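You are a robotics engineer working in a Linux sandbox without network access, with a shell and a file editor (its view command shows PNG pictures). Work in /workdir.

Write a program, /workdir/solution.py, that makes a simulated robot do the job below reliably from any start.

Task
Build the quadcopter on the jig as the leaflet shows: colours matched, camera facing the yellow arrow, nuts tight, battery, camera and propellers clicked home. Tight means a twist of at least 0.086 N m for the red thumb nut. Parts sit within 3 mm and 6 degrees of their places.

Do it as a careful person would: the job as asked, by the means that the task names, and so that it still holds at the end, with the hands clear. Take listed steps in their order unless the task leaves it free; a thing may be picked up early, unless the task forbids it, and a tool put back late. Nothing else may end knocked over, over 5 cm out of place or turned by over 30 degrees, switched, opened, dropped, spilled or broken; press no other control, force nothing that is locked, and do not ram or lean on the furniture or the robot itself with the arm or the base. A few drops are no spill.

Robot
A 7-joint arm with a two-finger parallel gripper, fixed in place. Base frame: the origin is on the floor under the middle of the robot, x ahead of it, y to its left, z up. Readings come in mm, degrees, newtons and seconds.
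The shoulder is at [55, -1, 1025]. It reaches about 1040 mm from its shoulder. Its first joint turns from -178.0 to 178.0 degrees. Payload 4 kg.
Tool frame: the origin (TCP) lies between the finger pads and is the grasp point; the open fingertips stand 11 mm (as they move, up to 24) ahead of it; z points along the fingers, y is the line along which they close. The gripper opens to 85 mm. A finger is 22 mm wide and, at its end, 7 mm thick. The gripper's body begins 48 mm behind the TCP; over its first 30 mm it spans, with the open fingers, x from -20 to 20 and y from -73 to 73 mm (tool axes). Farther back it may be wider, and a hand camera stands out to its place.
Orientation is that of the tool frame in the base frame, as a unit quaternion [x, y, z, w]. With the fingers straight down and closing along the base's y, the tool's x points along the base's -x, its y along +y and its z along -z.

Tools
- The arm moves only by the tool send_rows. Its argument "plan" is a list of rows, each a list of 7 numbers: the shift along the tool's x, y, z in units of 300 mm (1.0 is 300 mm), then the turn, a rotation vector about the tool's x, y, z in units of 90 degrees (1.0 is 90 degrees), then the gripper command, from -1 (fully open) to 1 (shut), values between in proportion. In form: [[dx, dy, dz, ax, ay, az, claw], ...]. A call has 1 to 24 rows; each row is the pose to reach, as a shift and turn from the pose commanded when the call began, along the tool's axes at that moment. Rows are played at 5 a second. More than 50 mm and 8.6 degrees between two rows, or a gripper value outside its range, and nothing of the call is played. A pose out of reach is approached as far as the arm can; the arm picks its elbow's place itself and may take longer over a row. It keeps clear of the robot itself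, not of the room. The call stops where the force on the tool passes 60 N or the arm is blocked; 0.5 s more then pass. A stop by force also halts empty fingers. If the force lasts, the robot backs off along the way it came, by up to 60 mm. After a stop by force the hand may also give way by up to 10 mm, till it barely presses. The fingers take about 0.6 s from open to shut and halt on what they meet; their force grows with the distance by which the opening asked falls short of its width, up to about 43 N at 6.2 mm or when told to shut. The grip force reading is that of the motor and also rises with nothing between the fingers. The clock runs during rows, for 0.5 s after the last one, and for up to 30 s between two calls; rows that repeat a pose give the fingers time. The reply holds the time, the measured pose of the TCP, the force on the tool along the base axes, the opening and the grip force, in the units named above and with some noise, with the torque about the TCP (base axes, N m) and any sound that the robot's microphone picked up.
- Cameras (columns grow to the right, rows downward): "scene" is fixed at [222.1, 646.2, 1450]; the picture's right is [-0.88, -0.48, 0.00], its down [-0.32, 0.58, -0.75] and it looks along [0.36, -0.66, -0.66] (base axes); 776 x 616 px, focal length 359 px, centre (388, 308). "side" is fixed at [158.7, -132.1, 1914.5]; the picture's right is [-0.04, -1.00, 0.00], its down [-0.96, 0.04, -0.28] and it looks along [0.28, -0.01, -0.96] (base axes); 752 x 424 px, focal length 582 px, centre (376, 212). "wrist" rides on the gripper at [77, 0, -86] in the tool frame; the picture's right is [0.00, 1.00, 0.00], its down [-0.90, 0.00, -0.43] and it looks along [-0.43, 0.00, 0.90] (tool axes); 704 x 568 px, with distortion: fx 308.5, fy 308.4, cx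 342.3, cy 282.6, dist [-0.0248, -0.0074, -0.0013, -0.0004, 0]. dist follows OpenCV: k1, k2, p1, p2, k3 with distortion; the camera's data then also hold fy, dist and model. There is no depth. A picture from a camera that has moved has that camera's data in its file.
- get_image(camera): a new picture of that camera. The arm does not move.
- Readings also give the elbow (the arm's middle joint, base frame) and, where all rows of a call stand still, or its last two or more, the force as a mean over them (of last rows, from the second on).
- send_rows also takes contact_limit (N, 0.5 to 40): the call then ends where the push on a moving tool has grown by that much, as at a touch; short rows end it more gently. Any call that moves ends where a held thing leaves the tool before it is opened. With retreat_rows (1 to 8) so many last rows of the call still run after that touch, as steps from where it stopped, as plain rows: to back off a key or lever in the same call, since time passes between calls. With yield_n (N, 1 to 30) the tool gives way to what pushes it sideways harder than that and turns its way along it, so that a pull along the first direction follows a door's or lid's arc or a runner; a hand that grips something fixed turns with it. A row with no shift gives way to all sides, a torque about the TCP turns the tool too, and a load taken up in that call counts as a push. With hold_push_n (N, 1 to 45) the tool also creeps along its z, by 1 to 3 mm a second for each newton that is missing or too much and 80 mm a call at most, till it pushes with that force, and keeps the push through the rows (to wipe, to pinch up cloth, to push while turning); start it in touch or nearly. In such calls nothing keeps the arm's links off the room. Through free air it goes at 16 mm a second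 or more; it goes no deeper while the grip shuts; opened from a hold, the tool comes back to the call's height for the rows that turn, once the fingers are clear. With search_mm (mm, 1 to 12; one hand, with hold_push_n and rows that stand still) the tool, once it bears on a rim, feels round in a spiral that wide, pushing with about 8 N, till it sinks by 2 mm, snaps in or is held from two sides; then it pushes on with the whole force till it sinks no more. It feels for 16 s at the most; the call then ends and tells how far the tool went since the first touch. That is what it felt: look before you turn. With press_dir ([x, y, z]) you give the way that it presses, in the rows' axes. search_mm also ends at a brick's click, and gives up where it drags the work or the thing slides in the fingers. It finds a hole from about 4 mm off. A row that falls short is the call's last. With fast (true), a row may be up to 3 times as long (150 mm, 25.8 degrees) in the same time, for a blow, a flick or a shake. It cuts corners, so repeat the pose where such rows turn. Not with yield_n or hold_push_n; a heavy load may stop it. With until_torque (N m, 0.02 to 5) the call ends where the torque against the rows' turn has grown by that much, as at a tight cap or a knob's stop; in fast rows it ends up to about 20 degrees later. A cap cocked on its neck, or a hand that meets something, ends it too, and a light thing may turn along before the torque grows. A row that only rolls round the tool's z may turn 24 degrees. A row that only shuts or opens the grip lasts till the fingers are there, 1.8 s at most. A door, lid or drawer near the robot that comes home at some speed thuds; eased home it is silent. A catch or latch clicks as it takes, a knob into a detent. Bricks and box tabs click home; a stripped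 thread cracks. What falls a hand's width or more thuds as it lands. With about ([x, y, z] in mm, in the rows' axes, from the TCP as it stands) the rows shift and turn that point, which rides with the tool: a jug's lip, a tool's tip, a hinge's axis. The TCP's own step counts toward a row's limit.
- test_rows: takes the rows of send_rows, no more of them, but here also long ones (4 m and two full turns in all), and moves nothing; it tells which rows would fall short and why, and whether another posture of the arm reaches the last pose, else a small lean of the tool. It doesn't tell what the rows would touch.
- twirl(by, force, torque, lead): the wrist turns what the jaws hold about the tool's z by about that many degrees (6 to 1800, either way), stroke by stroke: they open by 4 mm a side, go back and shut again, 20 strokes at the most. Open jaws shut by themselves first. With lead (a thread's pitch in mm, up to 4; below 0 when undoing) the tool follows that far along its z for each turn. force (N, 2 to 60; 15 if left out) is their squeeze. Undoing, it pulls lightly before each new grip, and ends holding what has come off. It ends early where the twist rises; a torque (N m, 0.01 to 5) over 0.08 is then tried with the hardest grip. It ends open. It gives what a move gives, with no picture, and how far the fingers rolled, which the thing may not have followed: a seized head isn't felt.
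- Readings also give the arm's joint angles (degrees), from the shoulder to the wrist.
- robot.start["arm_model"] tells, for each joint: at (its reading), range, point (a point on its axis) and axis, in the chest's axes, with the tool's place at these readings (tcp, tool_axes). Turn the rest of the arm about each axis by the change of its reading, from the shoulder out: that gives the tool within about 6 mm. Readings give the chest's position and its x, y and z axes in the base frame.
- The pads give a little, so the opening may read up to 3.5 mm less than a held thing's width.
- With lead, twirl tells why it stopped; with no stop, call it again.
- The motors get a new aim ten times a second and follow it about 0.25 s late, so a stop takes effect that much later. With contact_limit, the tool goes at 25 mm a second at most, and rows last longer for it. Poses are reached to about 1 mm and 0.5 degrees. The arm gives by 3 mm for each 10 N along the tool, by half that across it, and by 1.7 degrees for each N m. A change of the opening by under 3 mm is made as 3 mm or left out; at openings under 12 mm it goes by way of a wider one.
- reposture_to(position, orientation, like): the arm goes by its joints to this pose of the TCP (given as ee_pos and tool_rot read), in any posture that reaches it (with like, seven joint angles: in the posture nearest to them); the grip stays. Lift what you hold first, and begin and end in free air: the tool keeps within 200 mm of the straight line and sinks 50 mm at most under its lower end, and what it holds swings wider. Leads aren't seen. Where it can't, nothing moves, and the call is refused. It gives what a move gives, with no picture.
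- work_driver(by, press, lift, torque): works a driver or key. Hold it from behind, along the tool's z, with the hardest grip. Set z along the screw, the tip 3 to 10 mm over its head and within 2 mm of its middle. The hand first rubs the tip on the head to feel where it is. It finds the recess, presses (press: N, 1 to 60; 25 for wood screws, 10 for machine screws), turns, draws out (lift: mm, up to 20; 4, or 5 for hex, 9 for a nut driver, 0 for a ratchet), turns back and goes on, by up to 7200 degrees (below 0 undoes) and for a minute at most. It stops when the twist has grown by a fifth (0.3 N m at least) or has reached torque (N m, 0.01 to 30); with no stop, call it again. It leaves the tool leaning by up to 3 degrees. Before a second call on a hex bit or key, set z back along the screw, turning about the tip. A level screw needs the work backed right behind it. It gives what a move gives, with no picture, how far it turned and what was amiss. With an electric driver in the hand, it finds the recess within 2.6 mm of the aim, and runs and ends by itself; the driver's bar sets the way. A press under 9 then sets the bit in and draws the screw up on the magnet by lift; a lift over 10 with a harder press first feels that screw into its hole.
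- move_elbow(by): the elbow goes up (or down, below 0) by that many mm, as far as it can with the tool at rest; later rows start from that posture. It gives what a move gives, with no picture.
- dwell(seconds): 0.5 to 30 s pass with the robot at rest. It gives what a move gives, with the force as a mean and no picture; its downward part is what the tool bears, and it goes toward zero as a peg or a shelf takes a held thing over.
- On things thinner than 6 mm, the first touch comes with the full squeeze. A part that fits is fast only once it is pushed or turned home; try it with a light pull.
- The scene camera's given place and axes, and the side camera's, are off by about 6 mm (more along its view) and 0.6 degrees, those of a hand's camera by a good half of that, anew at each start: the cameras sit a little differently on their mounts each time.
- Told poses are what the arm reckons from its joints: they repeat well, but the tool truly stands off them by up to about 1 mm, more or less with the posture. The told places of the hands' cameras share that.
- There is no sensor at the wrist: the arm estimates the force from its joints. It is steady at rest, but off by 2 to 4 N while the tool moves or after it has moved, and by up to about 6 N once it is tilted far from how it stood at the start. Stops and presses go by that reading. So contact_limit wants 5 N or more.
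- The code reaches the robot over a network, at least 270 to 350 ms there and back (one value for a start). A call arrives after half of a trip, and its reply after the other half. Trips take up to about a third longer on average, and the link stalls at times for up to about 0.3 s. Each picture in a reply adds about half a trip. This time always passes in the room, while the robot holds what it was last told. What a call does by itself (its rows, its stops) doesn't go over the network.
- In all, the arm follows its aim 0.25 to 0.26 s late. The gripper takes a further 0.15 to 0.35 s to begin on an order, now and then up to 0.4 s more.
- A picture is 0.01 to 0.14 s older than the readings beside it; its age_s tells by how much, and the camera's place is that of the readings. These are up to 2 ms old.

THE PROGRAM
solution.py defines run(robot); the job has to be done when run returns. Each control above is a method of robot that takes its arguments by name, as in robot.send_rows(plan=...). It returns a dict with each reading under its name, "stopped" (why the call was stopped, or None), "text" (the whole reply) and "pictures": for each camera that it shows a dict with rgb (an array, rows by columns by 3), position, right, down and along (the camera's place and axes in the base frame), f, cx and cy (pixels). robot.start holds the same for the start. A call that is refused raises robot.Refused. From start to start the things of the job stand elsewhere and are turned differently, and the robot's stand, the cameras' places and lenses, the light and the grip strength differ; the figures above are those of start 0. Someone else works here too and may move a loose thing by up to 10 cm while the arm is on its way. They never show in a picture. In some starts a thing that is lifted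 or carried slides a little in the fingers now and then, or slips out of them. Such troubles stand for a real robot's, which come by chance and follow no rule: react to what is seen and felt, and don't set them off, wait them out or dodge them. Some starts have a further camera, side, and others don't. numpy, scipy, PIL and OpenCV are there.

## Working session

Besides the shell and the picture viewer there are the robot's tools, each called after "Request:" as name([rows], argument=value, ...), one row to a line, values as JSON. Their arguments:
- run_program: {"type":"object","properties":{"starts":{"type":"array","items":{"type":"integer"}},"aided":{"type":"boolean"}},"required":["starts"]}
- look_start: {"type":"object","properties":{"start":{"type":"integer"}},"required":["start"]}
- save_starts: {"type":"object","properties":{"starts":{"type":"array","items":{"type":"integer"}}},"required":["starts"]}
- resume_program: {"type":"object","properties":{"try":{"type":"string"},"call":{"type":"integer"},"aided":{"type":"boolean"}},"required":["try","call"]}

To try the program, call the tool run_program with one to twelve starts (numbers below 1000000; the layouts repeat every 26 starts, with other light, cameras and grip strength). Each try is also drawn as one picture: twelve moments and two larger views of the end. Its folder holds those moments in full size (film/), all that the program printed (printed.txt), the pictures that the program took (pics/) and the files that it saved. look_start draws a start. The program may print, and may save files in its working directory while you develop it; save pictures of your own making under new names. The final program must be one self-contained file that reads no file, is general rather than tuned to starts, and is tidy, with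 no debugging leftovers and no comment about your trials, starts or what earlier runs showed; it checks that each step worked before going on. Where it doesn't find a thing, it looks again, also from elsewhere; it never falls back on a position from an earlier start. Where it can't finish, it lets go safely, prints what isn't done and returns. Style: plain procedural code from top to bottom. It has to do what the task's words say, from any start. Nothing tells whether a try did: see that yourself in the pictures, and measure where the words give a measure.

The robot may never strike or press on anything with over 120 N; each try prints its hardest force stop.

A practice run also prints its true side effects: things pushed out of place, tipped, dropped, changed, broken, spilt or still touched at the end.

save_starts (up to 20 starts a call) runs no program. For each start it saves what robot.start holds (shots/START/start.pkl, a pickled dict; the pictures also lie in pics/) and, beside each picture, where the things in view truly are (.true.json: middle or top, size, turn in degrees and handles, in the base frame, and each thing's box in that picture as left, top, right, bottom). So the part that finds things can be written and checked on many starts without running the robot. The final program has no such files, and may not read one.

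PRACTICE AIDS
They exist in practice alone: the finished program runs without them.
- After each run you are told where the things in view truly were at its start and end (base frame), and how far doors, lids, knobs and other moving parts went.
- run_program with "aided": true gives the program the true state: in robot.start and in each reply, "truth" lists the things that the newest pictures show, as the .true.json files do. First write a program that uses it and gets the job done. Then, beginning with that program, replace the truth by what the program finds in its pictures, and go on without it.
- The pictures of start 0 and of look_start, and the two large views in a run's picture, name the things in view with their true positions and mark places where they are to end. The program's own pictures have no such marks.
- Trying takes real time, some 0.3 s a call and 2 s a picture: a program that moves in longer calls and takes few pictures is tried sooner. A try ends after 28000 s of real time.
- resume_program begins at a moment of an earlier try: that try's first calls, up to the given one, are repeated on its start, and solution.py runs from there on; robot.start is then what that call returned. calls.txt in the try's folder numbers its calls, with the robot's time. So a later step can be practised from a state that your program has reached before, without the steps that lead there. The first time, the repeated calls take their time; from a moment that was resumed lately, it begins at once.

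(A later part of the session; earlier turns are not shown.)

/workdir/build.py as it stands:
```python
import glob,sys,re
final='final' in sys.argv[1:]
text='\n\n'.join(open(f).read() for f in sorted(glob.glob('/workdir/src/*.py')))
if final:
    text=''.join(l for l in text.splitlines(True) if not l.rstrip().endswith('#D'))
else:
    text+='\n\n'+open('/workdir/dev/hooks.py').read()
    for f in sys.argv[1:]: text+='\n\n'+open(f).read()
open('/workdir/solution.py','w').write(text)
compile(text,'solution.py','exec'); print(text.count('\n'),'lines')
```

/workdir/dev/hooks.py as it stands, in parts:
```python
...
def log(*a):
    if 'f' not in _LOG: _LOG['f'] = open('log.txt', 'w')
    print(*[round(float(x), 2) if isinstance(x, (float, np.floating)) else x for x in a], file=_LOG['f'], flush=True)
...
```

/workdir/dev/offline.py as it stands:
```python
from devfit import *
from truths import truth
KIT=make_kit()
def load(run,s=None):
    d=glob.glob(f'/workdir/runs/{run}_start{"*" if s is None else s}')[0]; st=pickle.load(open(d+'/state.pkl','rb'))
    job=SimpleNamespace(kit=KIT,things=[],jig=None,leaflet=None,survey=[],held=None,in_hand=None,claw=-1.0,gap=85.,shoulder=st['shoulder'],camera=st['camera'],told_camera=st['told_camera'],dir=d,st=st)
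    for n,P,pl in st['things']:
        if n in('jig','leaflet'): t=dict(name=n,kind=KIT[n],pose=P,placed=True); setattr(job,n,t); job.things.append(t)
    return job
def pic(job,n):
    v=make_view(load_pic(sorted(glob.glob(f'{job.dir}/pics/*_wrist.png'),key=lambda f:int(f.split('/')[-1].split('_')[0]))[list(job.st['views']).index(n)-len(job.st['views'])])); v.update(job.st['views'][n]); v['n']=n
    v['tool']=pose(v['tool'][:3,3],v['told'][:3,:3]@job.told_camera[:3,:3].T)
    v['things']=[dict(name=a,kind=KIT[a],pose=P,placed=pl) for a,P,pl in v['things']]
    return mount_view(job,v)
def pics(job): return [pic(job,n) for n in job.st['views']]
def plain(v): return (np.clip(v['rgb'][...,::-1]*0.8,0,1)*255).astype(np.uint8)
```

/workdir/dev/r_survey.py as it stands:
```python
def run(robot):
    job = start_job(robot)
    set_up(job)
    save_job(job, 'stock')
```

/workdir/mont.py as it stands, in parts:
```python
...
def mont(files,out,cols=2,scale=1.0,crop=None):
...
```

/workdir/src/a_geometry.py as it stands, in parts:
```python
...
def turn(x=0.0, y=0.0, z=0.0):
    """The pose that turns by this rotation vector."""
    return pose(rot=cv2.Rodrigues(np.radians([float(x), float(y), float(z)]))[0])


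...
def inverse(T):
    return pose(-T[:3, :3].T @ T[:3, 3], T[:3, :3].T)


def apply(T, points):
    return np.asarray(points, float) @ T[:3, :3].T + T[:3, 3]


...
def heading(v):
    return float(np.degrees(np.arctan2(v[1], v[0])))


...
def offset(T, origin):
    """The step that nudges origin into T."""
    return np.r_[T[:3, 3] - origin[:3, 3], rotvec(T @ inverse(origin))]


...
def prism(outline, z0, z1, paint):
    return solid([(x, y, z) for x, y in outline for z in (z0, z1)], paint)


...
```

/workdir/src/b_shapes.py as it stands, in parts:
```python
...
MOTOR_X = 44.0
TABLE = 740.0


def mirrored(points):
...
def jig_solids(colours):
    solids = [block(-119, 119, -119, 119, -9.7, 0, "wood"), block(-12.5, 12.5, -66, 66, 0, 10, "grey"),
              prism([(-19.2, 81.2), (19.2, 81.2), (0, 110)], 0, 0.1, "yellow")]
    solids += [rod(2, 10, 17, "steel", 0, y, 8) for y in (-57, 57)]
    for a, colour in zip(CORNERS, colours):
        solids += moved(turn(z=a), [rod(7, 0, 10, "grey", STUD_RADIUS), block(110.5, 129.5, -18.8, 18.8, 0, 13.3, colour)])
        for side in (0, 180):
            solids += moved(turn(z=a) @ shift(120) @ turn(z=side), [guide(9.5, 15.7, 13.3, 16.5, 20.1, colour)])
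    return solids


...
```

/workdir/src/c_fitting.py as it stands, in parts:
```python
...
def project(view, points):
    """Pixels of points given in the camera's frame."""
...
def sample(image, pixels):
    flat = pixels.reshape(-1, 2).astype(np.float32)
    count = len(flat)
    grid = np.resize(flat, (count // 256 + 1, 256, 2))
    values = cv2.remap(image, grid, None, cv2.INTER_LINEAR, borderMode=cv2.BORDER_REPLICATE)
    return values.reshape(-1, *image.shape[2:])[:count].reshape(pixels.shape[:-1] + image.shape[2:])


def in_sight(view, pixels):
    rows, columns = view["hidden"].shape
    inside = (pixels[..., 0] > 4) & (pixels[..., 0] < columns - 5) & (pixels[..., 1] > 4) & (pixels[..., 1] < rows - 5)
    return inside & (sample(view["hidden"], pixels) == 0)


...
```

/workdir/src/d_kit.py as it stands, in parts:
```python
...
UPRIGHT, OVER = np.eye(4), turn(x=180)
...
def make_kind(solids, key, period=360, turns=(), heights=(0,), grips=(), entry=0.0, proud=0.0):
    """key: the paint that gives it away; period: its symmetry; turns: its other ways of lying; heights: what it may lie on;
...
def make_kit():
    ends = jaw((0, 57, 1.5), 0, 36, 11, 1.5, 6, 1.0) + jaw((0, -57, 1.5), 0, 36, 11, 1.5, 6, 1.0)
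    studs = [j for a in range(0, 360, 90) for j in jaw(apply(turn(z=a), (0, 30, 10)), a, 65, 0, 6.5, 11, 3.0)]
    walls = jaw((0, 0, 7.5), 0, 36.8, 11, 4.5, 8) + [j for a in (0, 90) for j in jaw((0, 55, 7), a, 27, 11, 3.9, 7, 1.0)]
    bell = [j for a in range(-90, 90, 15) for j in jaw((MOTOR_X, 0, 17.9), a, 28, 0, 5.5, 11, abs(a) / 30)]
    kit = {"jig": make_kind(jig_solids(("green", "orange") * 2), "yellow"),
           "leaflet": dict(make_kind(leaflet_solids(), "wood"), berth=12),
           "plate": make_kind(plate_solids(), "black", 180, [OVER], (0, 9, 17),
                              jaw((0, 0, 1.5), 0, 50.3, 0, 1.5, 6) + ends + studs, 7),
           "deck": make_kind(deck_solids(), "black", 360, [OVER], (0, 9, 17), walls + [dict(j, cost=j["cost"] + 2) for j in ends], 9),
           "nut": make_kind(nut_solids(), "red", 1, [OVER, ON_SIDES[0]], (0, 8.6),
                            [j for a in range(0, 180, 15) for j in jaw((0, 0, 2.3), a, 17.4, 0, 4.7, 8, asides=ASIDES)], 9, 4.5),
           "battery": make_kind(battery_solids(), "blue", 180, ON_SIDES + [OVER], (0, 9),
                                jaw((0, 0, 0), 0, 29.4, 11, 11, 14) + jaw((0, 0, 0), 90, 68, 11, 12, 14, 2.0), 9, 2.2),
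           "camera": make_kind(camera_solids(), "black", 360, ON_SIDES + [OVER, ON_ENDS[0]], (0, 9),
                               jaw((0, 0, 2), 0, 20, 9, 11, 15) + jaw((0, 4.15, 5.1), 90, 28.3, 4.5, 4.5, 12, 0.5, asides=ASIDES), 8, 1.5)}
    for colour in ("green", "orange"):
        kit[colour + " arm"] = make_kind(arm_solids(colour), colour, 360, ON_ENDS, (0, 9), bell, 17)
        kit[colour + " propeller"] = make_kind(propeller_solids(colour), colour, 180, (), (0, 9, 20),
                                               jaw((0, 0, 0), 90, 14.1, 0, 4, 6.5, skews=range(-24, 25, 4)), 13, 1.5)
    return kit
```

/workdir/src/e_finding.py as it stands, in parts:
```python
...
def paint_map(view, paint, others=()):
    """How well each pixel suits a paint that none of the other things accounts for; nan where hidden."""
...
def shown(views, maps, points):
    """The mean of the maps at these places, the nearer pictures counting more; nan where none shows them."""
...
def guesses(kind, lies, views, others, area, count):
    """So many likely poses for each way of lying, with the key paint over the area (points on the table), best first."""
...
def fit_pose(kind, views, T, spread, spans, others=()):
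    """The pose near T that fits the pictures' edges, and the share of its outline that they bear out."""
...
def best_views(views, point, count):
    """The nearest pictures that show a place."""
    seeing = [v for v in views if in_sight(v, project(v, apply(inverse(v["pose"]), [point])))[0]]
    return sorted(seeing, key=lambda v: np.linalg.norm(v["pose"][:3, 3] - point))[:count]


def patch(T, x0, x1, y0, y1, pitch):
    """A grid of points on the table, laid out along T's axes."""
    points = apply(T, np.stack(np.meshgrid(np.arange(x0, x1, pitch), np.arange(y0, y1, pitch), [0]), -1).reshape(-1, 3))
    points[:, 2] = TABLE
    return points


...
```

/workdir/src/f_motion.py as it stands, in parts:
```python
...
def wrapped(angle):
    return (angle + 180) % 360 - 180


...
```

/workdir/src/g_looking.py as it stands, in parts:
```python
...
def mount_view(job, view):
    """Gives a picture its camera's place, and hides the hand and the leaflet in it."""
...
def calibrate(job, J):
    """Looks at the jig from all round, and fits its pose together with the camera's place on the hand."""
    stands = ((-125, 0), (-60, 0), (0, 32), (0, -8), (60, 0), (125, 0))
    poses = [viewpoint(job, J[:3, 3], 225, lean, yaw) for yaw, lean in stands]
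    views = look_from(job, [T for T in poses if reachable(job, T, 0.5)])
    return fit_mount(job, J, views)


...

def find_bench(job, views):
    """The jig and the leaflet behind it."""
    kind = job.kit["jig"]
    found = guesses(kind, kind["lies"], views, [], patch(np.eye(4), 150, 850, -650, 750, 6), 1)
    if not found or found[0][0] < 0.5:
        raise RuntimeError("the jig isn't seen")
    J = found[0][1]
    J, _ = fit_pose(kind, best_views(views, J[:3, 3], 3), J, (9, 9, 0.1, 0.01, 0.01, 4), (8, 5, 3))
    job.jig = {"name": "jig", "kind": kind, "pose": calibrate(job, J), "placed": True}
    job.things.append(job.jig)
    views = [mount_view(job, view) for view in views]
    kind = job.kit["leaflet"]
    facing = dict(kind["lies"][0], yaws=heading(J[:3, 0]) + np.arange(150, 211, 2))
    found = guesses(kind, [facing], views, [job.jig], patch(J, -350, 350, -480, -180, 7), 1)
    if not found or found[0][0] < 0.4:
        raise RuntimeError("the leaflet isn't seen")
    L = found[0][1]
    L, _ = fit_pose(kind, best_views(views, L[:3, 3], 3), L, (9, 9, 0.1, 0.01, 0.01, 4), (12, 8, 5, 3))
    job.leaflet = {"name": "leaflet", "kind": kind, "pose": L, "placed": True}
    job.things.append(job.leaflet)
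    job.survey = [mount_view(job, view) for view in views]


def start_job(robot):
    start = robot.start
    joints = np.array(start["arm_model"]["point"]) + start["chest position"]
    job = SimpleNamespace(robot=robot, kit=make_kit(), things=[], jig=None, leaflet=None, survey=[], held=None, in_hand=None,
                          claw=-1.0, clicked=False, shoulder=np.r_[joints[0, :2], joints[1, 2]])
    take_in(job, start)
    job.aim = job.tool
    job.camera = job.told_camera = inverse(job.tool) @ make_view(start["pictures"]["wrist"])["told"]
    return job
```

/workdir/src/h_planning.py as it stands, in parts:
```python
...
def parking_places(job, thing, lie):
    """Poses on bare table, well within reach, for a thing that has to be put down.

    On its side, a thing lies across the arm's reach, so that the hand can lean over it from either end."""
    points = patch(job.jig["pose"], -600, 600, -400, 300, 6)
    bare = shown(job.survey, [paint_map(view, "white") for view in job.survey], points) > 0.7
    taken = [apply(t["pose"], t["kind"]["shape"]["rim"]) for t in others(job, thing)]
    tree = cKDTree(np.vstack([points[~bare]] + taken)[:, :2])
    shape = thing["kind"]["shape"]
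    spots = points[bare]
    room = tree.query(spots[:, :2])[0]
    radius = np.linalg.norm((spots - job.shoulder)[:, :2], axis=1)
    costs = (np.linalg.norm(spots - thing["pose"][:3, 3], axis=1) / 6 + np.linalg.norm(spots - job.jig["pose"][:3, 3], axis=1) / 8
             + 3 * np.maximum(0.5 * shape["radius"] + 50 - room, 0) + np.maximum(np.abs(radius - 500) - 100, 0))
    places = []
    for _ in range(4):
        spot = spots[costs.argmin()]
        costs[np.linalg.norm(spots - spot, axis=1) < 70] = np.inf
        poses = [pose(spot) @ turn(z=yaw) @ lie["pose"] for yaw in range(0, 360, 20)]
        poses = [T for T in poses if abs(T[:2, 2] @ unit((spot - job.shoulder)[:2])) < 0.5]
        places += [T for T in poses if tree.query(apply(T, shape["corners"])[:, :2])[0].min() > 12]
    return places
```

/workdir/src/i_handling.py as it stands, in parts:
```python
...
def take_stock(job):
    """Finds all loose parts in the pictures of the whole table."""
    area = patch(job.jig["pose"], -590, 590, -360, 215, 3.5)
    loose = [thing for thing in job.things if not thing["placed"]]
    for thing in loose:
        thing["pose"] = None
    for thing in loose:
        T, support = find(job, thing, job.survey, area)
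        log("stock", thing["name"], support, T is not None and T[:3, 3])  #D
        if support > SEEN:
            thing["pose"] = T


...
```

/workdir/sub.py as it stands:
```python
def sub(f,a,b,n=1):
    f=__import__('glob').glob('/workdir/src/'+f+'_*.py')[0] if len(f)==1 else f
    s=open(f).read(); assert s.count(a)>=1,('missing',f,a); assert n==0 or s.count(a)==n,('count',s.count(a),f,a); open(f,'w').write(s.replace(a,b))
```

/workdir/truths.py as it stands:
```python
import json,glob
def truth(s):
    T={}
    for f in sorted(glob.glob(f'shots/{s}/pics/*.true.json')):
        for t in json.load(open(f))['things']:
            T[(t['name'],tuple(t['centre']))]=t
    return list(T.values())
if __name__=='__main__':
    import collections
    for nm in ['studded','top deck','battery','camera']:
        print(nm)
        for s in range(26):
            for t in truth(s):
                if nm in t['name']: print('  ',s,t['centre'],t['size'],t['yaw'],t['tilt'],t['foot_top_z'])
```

View /workdir/view/a.png

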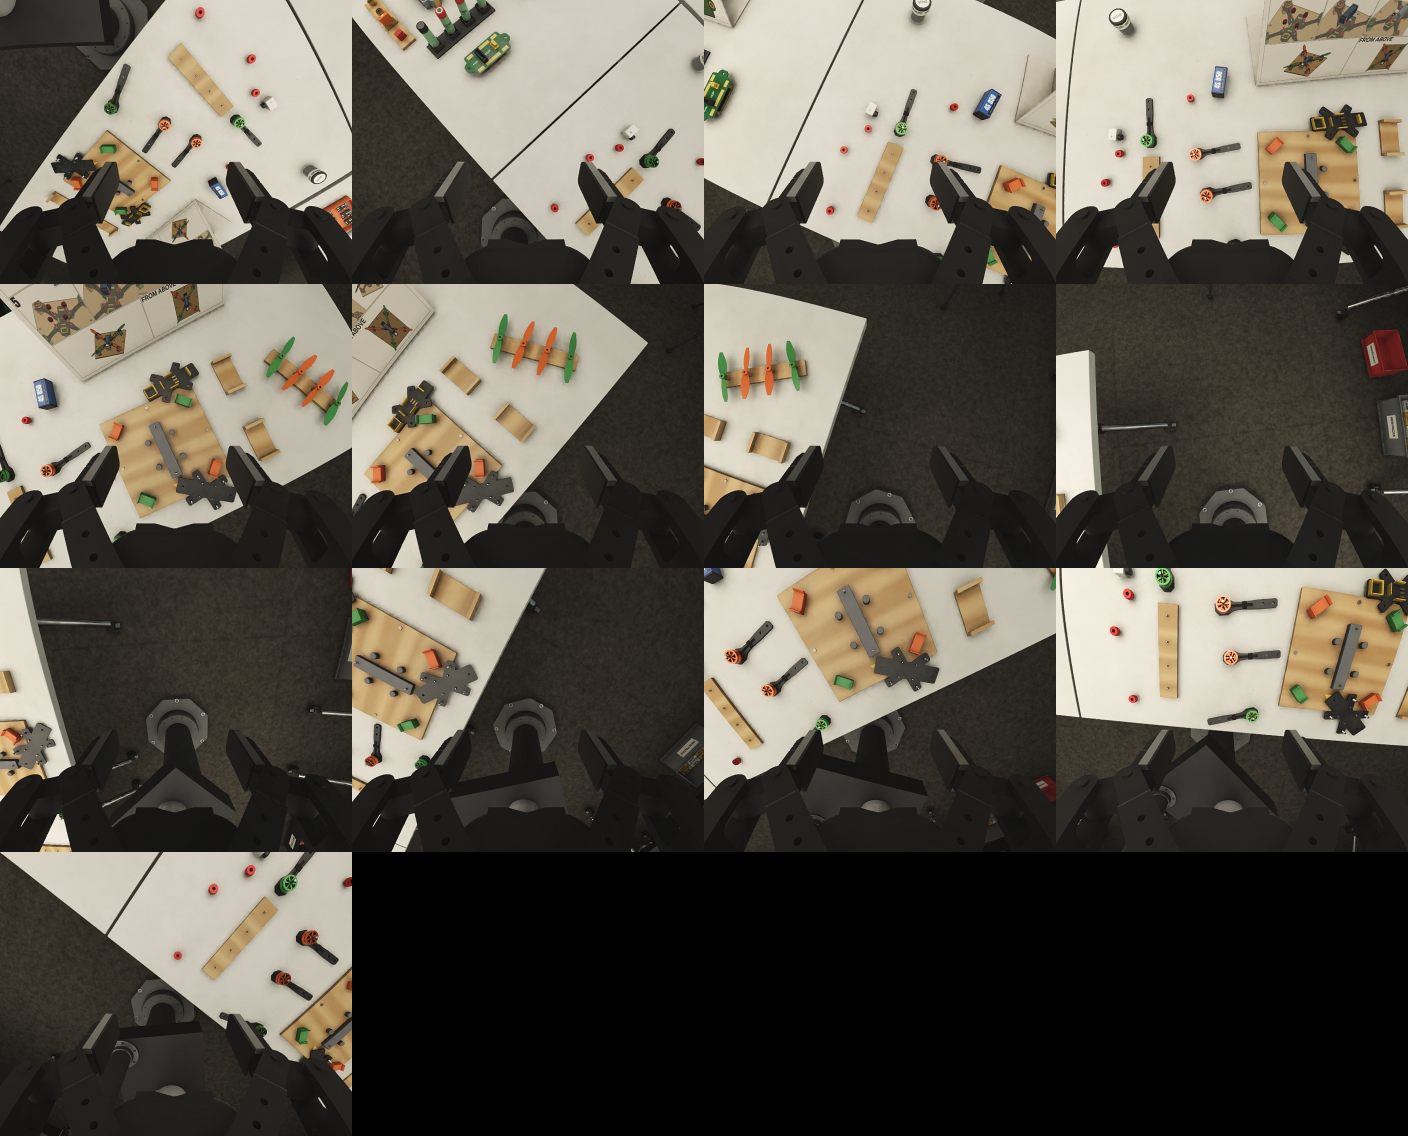

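```bash
cd /workdir && python - <<'E'
from sub import sub
sub('d','''    kit = {"jig": make_kind(jig_solids(("green", "orange") * 2), "yellow"),''','''    kit = {"jig": make_kind(jig_solids(("green", "orange") * 2), "green"),''')
sub('b','''prism([(-19.2, 81.2), (19.2, 81.2), (0, 110)], 0, 0.1, "yellow")]''','''prism(ARROW, 0, 0.1, "yellow")]''')
sub('b','''TABLE = 740.0
''','''TABLE = 740.0
ARROW = ((-19.2, 81.2), (19.2, 81.2), (0, 110))
''')
s=open('src/g_looking.py').read()
a=s.index('def find_bench'); b=s.index('def start_job')
s=s[:a]+'''def find_jig(job, views):
    """The jig's pose, by its board and cradles. A part may hide the arrow, so bare wood at one end tells as much."""
    kind = job.kit["jig"]
    lie = dict(kind["lies"][0], probes=[probe for probe in kind["lies"][0]["probes"] if probe[0] != "yellow"])
    found = guesses(kind, [lie], views, [], patch(np.eye(4), 0, 900, -750, 750, 5), 1)
    if not found or found[0][0] < 0.5:
        raise RuntimeError("the jig isn't seen")
    near = best_views(views, found[0][1][:3, 3], 3)
    J, _ = fit_pose(kind, near, found[0][1], (9, 9, 0.1, 0.01, 0.01, 4), (8, 5, 3))
    arrow = np.random.default_rng(0).dirichlet((2, 2, 2), 200) @ np.c_[ARROW, np.zeros(3)]
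    maps = [paint_map(view, "yellow") - paint_map(view, "wood") for view in near]
    log("arrow", found[0][0], [np.nan_to_num(shown(near, maps, apply(T, arrow))).mean() for T in (J, J @ turn(z=180))])  #D
    return max((J, J @ turn(z=180)), key=lambda T: np.nan_to_num(shown(near, maps, apply(T, arrow))).sum())


def find_leaflet(job, views):
    kind = job.kit["leaflet"]
    facing = dict(kind["lies"][0], yaws=heading(job.bench[:3, 0]) + np.arange(150, 211, 2))
    found = guesses(kind, [facing], views, [job.jig], patch(job.bench, -350, 350, -480, -180, 7), 1)
    if not found or found[0][0] < 0.4:
        raise RuntimeError("the leaflet isn't seen")
    return fit_pose(kind, best_views(views, found[0][1][:3, 3], 3), found[0][1], (9, 9, 0.1, 0.01, 0.01, 4), (12, 8, 5, 3))[0]


def find_bench(job, views):
    """Finds the jig and the leaflet behind it. The bench's frame is the jig's, with y towards the robot."""
    J = calibrate(job, find_jig(job, views))
    job.bench = J if J[:3, 1] @ (job.shoulder - J[:3, 3]) > 0 else J @ turn(z=180)
    job.jig = {"name": "jig", "kind": job.kit["jig"], "pose": J, "placed": True}
    L = find_leaflet(job, [mount_view(job, view) for view in views])
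    job.leaflet = {"name": "leaflet", "kind": job.kit["leaflet"], "pose": L, "placed": True}
    job.things, job.survey = [job.jig, job.leaflet], [mount_view(job, view) for view in views]


'''+s[b:]
open('src/g_looking.py','w').write(s)
sub('h','patch(job.jig["pose"], -600','patch(job.bench, -600')
sub('i','patch(job.jig["pose"], -590','patch(job.bench, -590')
E
cat > dev/layouts.py <<'E'
from offline import *
RUNS={0:('018',26),1:('018',27),2:('020',2),3:('020',3),4:('020',4),5:('020',5),6:('019',32),7:('020',7),8:('019',34),9:('019',35),10:('019',36),11:('019',37),12:('020',12),13:('020',13),14:('008',14),15:('018',41),16:('019',42),18:('020',18),19:('020',19),20:('006',20),21:('020',21),22:('019',48),23:('020',23),24:('018',50),25:('019',51)}
def layout(l):
    job=load(*RUNS[l]); ns=list(job.st['views']); job.survey=[pic(job,n) for n in ns[:12]]; job.bench=job.jig['pose']; return job
E
ls runs | grep -E 'start(14|20|17)$'; cat dev/ortho.py | head -20; grep -c pic runs/020_start17/log.txt
```

```text
006_start14
006_start20
008_start14
020_start17
import sys; sys.path[:0]=['/workdir/dev','/workdir/src','/workdir']
from a_geometry import *
from io_ import *
def camT(p): 
    R=np.array([p['right'],p['down'],p['along']]).T
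    u,_,v=np.linalg.svd(R); return pose(p['position'],u@v)
def proj(p,T,X):
    c=apply(inverse(T),X); x=c[...,0]/c[...,2]; y=c[...,1]/c[...,2]
    k1,k2,p1,p2,k3=p.get('dist',np.zeros(5)); r=x*x+y*y; s=1+k1*r+k2*r*r
    return np.stack([p['f']*(x*s+2*p1*x*y+p2*(r+2*x*x))+p['cx'],p.get('fy',p['f'])*(y*s+p1*(r+2*y*y)+2*p2*x*y)+p['cy']],-1)
def ortho(p,T,P,x0,x1,y0,y1,z,s=4,grid=10,gamma=0.7):
    xs=np.arange(x0,x1,1/s); ys=np.arange(y1,y0,-1/s)
    X,Y=np.meshgrid(xs,ys); uv=proj(p,T,apply(P,np.stack([X,Y,X*0+z],-1))).astype(np.float32)
    im=cv2.remap(p['rgb'],uv[...,0],uv[...,1],cv2.INTER_CUBIC)[:,:,::-1]
    im=(255*(im/255.)**gamma).astype(np.uint8).copy()
    if grid:
        ov=im.copy()
        for x in range(int(np.ceil(x0/grid)*grid),int(x1),grid):
            cv2.line(ov,(int((x-x0)*s),0),(int((x-x0)*s),9999),(255,0,255) if x==0 else (255,255,0),1); cv2.putText(im,str(x),(int((x-x0)*s)+1,10),0,0.33,(0,0,255),1);cv2.putText(ov,str(x),(int((x-x0)*s)+1,10),0,0.33,(0,0,255),1)
        for y in range(int(np.ceil(y0/grid)*grid),int(y1),grid):
12
```

```bash
cd /workdir && python build.py dev/r_survey.py
```

```text
1630 lines
```

Request:
run_program(starts=[17,20])

```text
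start 17: the program ran to its end; ended at 75 s after 44 calls; force stops 0; side effects: none; picture: runs/021_start17/film.png
truly, at the start (base frame, mm): studded bottom plate middle [478.0, 65.0, 758.0], turned 8.0 degrees; green motor arm middle [264.0, 232.0, 758.0], turned -27.0 degrees; orange motor arm middle [431.0, 400.0, 758.0], turned 145.0 degrees; green motor arm middle [368.0, 561.0, 758.0], turned -132.0 degrees; orange motor arm middle [381.0, 316.0, 758.0], turned 145.0 degrees; top deck middle [691.0, 231.0, 752.0], turned -130.0 degrees; red thumb nut middle [196.0, 533.0, 747.0], turned -146.0 degrees; red thumb nut middle [481.0, 530.0, 747.0], turned -150.0 degrees; red thumb nut middle [116.0, 414.0, 747.0], turned -57.0 degrees; red thumb nut middle [267.0, 558.0, 747.0], turned 123.0 degrees; blue flight battery middle [557.0, 505.0, 753.0], turned -54.0 degrees; white nose camera middle [294.0, 595.0, 750.0], turned -57.0 degrees; green two-blade propeller middle [776.0, -161.0, 764.0], turned -16.0 degrees; orange two-blade propeller middle [796.0, -106.0, 764.0], turned -23.0 degrees; green two-blade propeller middle [835.0, 3.0, 764.0], turned -18.0 degrees; orange two-blade propeller middle [816.0, -52.0, 764.0], turned -25.0 degrees
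truly, at the end (base frame, mm): studded bottom plate middle [478.0, 65.0, 758.0], turned 8.0 degrees; green motor arm middle [264.0, 232.0, 758.0], turned -27.0 degrees; orange motor arm middle [431.0, 400.0, 758.0], turned 145.0 degrees; green motor arm middle [368.0, 561.0, 758.0], turned -132.0 degrees; orange motor arm middle [381.0, 316.0, 758.0], turned 145.0 degrees; top deck middle [691.0, 231.0, 752.0], turned -130.0 degrees; red thumb nut middle [196.0, 533.0, 747.0], turned -146.0 degrees; red thumb nut middle [481.0, 530.0, 747.0], turned -150.0 degrees; red thumb nut middle [116.0, 414.0, 747.0], turned -57.0 degrees; red thumb nut middle [267.0, 558.0, 747.0], turned 123.0 degrees; blue flight battery middle [557.0, 505.0, 753.0], turned -54.0 degrees; white nose camera middle [294.0, 595.0, 750.0], turned -57.0 degrees; green two-blade propeller middle [776.0, -161.0, 764.0], turned -16.0 degrees; orange two-blade propeller middle [796.0, -106.0, 764.0], turned -23.0 degrees; green two-blade propeller middle [835.0, 3.0, 764.0], turned -18.0 degrees; orange two-blade propeller middle [816.0, -52.0, 764.0], turned -25.0 degrees

start 20: the program ran to its end; ended at 73 s after 42 calls; force stops 0; side effects: none; picture: runs/021_start20/film.png
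truly, at the start (base frame, mm): studded bottom plate middle [496.0, 192.0, 766.0], turned -140.0 degrees; green motor arm middle [272.0, 575.0, 758.0], turned 37.0 degrees; orange motor arm middle [339.0, 782.0, 758.0], turned 17.0 degrees; green motor arm middle [140.0, 794.0, 758.0], turned -4.0 degrees; orange motor arm middle [183.0, 501.0, 758.0], turned 148.0 degrees; top deck middle [592.0, 323.0, 760.0], turned -154.0 degrees; red thumb nut middle [-2.0, 607.0, 747.0], turned 32.0 degrees; red thumb nut middle [91.0, 659.0, 747.0], turned 25.0 degrees; red thumb nut middle [354.0, 661.0, 747.0], turned -54.0 degrees; red thumb nut middle [343.0, 350.0, 756.0], turned -105.0 degrees; blue flight battery middle [407.0, 531.0, 753.0], turned -87.0 degrees; white nose camera middle [485.0, 443.0, 750.0], turned 180.0 degrees; green two-blade propeller middle [675.0, 11.0, 764.0], turned -26.0 degrees; orange two-blade propeller middle [704.0, 61.0, 764.0], turned -33.0 degrees; green two-blade propeller middle [762.0, 162.0, 764.0], turned -28.0 degrees; orange two-blade propeller middle [733.0, 112.0, 764.0], turned -35.0 degrees
truly, at the end (base frame, mm): studded bottom plate middle [496.0, 192.0, 766.0], turned -140.0 degrees; green motor arm middle [272.0, 575.0, 758.0], turned 37.0 degrees; orange motor arm middle [339.0, 782.0, 758.0], turned 17.0 degrees; green motor arm middle [140.0, 794.0, 758.0], turned -4.0 degrees; orange motor arm middle [183.0, 501.0, 758.0], turned 148.0 degrees; top deck middle [592.0, 323.0, 760.0], turned -154.0 degrees; red thumb nut middle [-2.0, 607.0, 747.0], turned 32.0 degrees; red thumb nut middle [91.0, 659.0, 747.0], turned 25.0 degrees; red thumb nut middle [354.0, 661.0, 747.0], turned -54.0 degrees; red thumb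 nut middle [343.0, 350.0, 756.0], turned -105.0 degrees; blue flight battery middle [407.0, 531.0, 753.0], turned -87.0 degrees; white nose camera middle [485.0, 443.0, 750.0], turned 180.0 degrees; green two-blade propeller middle [675.0, 11.0, 764.0], turned -26.0 degrees; orange two-blade propeller middle [704.0, 61.0, 764.0], turned -33.0 degrees; green two-blade propeller middle [762.0, 162.0, 764.0], turned -28.0 degrees; orange two-blade propeller middle [733.0, 112.0, 764.0], turned -35.0 degrees
```

```bash
cd /workdir && sed -i "s/18:('020',18)/17:('021',17),18:('020',18)/; s/20:('006',20)/20:('021',20)/" dev/layouts.py && cat > dev/t_jig.py <<'E'
from layouts import *
ims=[]; out={}
for l in range(26):
    try: job=layout(l)
    except Exception as e: print(l,e); continue
    J=job.jig['pose']; L=job.leaflet['pose']
    jig,leaf,cam=job.jig,job.leaflet,job.camera; job.jig=job.leaflet=None; job.camera=job.told_camera
    vs=[mount_view(job,dict(v,hidden=v['hidden'].copy(),paints={})) for v in job.survey]
    t0=time.time(); J2=find_jig(job,vs); o=offset(inverse(J)@L,UPRIGHT)
    print(l,offset(J2,J)[[0,1,5]].round(1),round(time.time()-t0,1),'leaflet',o[:2].round(),round(wrapped(heading((inverse(J)@L)[:3,0])-180)))
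    job.jig,job.leaflet,job.camera=jig,leaf,cam
    X,Y=np.meshgrid(np.arange(650,-650,-3.),np.arange(-520,240,3.)); P=apply(J,np.stack([X,Y,X*0-9.7],-1))
    best=np.full(X.shape,1e9); im=np.zeros(X.shape+(3,),np.uint8)
    for v in job.survey:
        loc=apply(inverse(v['pose']),P); px=project(v,loc); d=np.where(in_sight(v,px)&(loc[...,2]>0),np.linalg.norm(loc,axis=2),1e9)
        c=(np.clip(sample(v['rgb'],px)[...,::-1]*.8,0,1)*255).astype(np.uint8); im[d<best]=c[d<best]; best=np.minimum(best,d)
    s=apply(inverse(J),job.shoulder); cv2.circle(im,(int((650-s[0])/3),int((s[1]+520)/3)),int(850/3),(255,0,0),1)
    cv2.putText(im,str(l),(4,16),0,0.6,(0,0,255),2); ims.append(im)
mont(ims[:15],'view/a.png',3); mont(ims[15:],'view/b.png',3)
E
python dev/t_jig.py 2>&1 | paste - -
```

```text
arrow 0.78 [np.float32(0.81), np.float32(-1.0)]	0 [ 0.1  0.8 -0. ] 2.4 leaflet [  76. -234.] 1
arrow 0.80 [np.float32(-0.89), np.float32(0.86)]	1 [ 3.2  4.1 -0. ] 2.2 leaflet [   1. -235.] -9
2 'NoneType' object is not subscriptable	3 'NoneType' object is not subscriptable
4 'NoneType' object is not subscriptable	5 'NoneType' object is not subscriptable
arrow 0.93 [np.float32(0.87), np.float32(-1.0)]	6 [-3.4  2.  -0.2] 2.2 leaflet [ -99. -262.] 9
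7 'NoneType' object is not subscriptable	arrow 0.83 [np.float32(-0.92), np.float32(0.86)]
8 [-0.3  3.8 -0.4] 2.0 leaflet [  -9. -257.] 7	arrow 0.93 [np.float32(0.85), np.float32(-1.0)]
9 [-0.9  2.4  0.1] 2.3 leaflet [  15. -258.] -8	arrow 0.87 [np.float32(-0.97), np.float32(0.88)]
10 [ 0.9  1.9 -0.2] 2.5 leaflet [ -71. -266.] 6	arrow 0.74 [np.float32(0.65), np.float32(-0.83)]
11 [ 1.2  2.8 -0.3] 2.2 leaflet [ -72. -235.] -6	12 'NoneType' object is not subscriptable
13 'NoneType' object is not subscriptable	arrow 0.75 [np.float32(0.76), np.float32(-0.98)]
14 [ 0.5 -2.3  0.3] 2.3 leaflet [   2. -276.] 6	arrow 0.82 [np.float32(0.80), np.float32(-1.0)]
15 [7.9 3.8 0.4] 2.3 leaflet [ -97. -209.] -3	arrow 0.91 [np.float32(-0.99), np.float32(0.89)]
16 [ 0.4  2.7 -0. ] 2.3 leaflet [ -37. -265.] 8	17 'NoneType' object is not subscriptable
18 'NoneType' object is not subscriptable	19 'NoneType' object is not subscriptable
20 'NoneType' object is not subscriptable	21 'NoneType' object is not subscriptable
arrow 0.86 [np.float32(-0.98), np.float32(0.94)]	22 [-2.4 -2.7 -0.1] 2.3 leaflet [  82. -246.] -1
23 'NoneType' object is not subscriptable	arrow 0.76 [np.float32(-0.89), np.float32(0.84)]
24 [-0.1 -0.4  0. ] 2.4 leaflet [  -2. -267.] -3	arrow 0.79 [np.float32(-0.91), np.float32(0.54)]
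25 [ 2.1 -4.6  0. ] 2.2 leaflet [ -86. -238.] -8	Traceback (most recent call last):
  File "/workdir/dev/t_jig.py", line 19, in <module>	    mont(ims[:15],'view/a.png',3); mont(ims[15:],'view/b.png',3)
                                   ~~~~^^^^^^^^^^^^^^^^^^^^^^^^^	  File "/workdir/mont.py", line 10, in mont
    h=max(i.shape[0] for i in ims); w=max(i.shape[1] for i in ims)	ValueError: max() iterable argument is empty
```

```bash
cd /workdir && python - <<'E'
from sub import sub
sub('dev/offline.py',"    job=SimpleNamespace(","""    if os.path.exists(d+'/stock.job'):
        j=pickle.load(open(d+'/stock.job','rb')); st['things']=[(t['name'],t['pose'],t['placed']) for t in j['things']]; st['camera']=j['camera']
    job=SimpleNamespace(""")
E
python dev/t_jig.py 2>&1 | paste - - | sed 's/np.float32//g' | awk 'NR>2' | head -24 | cut -c1-110
```

```text
arrow 0.90 [(-0.99), (0.85)]	2 [0.3 4.8 0.2] 2.3 leaflet [ -42. -261.] -7
arrow 0.82 [(-0.99), (0.86)]	3 [-0.5 -0.1 -0.1] 2.2 leaflet [  81. -233.] -1
arrow 0.90 [(-0.99), (0.87)]	4 [ 1.4  1.9 -0. ] 2.3 leaflet [  54. -256.] -5
arrow 0.89 [(-1.0), (0.86)]	5 [0.9 0.5 0.2] 2.3 leaflet [  25. -264.] 0
arrow 0.93 [(0.87), (-1.0)]	6 [-3.4  2.  -0.2] 2.5 leaflet [ -99. -262.] 9
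arrow 0.89 [(0.82), (-1.0)]	7 [-2.5  1.5  0.1] 2.6 leaflet [ -13. -264.] 4
arrow 0.83 [(-0.92), (0.86)]	8 [-0.3  3.8 -0.4] 2.3 leaflet [  -9. -257.] 7
arrow 0.93 [(0.85), (-1.0)]	9 [-0.9  2.4  0.1] 2.7 leaflet [  15. -258.] -8
arrow 0.87 [(-0.97), (0.88)]	10 [ 0.9  1.9 -0.2] 2.7 leaflet [ -71. -266.] 6
arrow 0.74 [(0.65), (-0.83)]	11 [ 1.2  2.8 -0.3] 2.5 leaflet [ -72. -235.] -6
arrow 0.89 [(-1.0), (0.77)]	12 [-0.6 -1.2 -0.1] 3.1 leaflet [ 109. -259.] -14
arrow 0.77 [(0.84), (-0.60)]	13 [ 1.2 -3.4 -0. ] 2.7 leaflet [  35. -234.] -1
arrow 0.75 [(0.76), (-0.98)]	14 [ 0.5 -2.3  0.3] 2.5 leaflet [   2. -276.] 6
arrow 0.82 [(0.80), (-1.0)]	15 [7.9 3.8 0.4] 2.4 leaflet [ -97. -209.] -3
arrow 0.91 [(-0.99), (0.89)]	16 [ 0.4  2.7 -0. ] 2.6 leaflet [ -37. -265.] 8
arrow 0.86 [(-0.99), (-0.26)]	17 [ 6.2  1.6 -0. ] 2.4 leaflet [ -92. -259.] 5
arrow 0.86 [(-0.95), (0.91)]	18 [ 3.1 -2.6 -0.2] 2.4 leaflet [-103. -259.] 11
arrow 0.88 [(-0.93), (0.93)]	19 [-2.9  0.1  0.1] 2.3 leaflet [ -22. -251.] -7
arrow 0.93 [(-1.0), (0.85)]	20 [-3.1  2.7 -0. ] 2.3 leaflet [ -34. -264.] -8
arrow 0.87 [(-1.0), (0.80)]	21 [-3.9 -5.6 -0.2] 2.2 leaflet [  12. -273.] 6
arrow 0.86 [(-0.98), (0.94)]	22 [-2.4 -2.7 -0.1] 2.3 leaflet [  82. -246.] -1
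arrow 0.93 [(-1.0), (0.84)]	23 [ 4.8 -0.  -0.2] 2.4 leaflet [ -26. -263.] -14
arrow 0.76 [(-0.89), (0.84)]	24 [-0.1 -0.4  0. ] 2.5 leaflet [  -2. -267.] -3
arrow 0.79 [(-0.91), (0.54)]	25 [ 2.1 -4.6  0. ] 2.2 leaflet [ -86. -238.] -8
```

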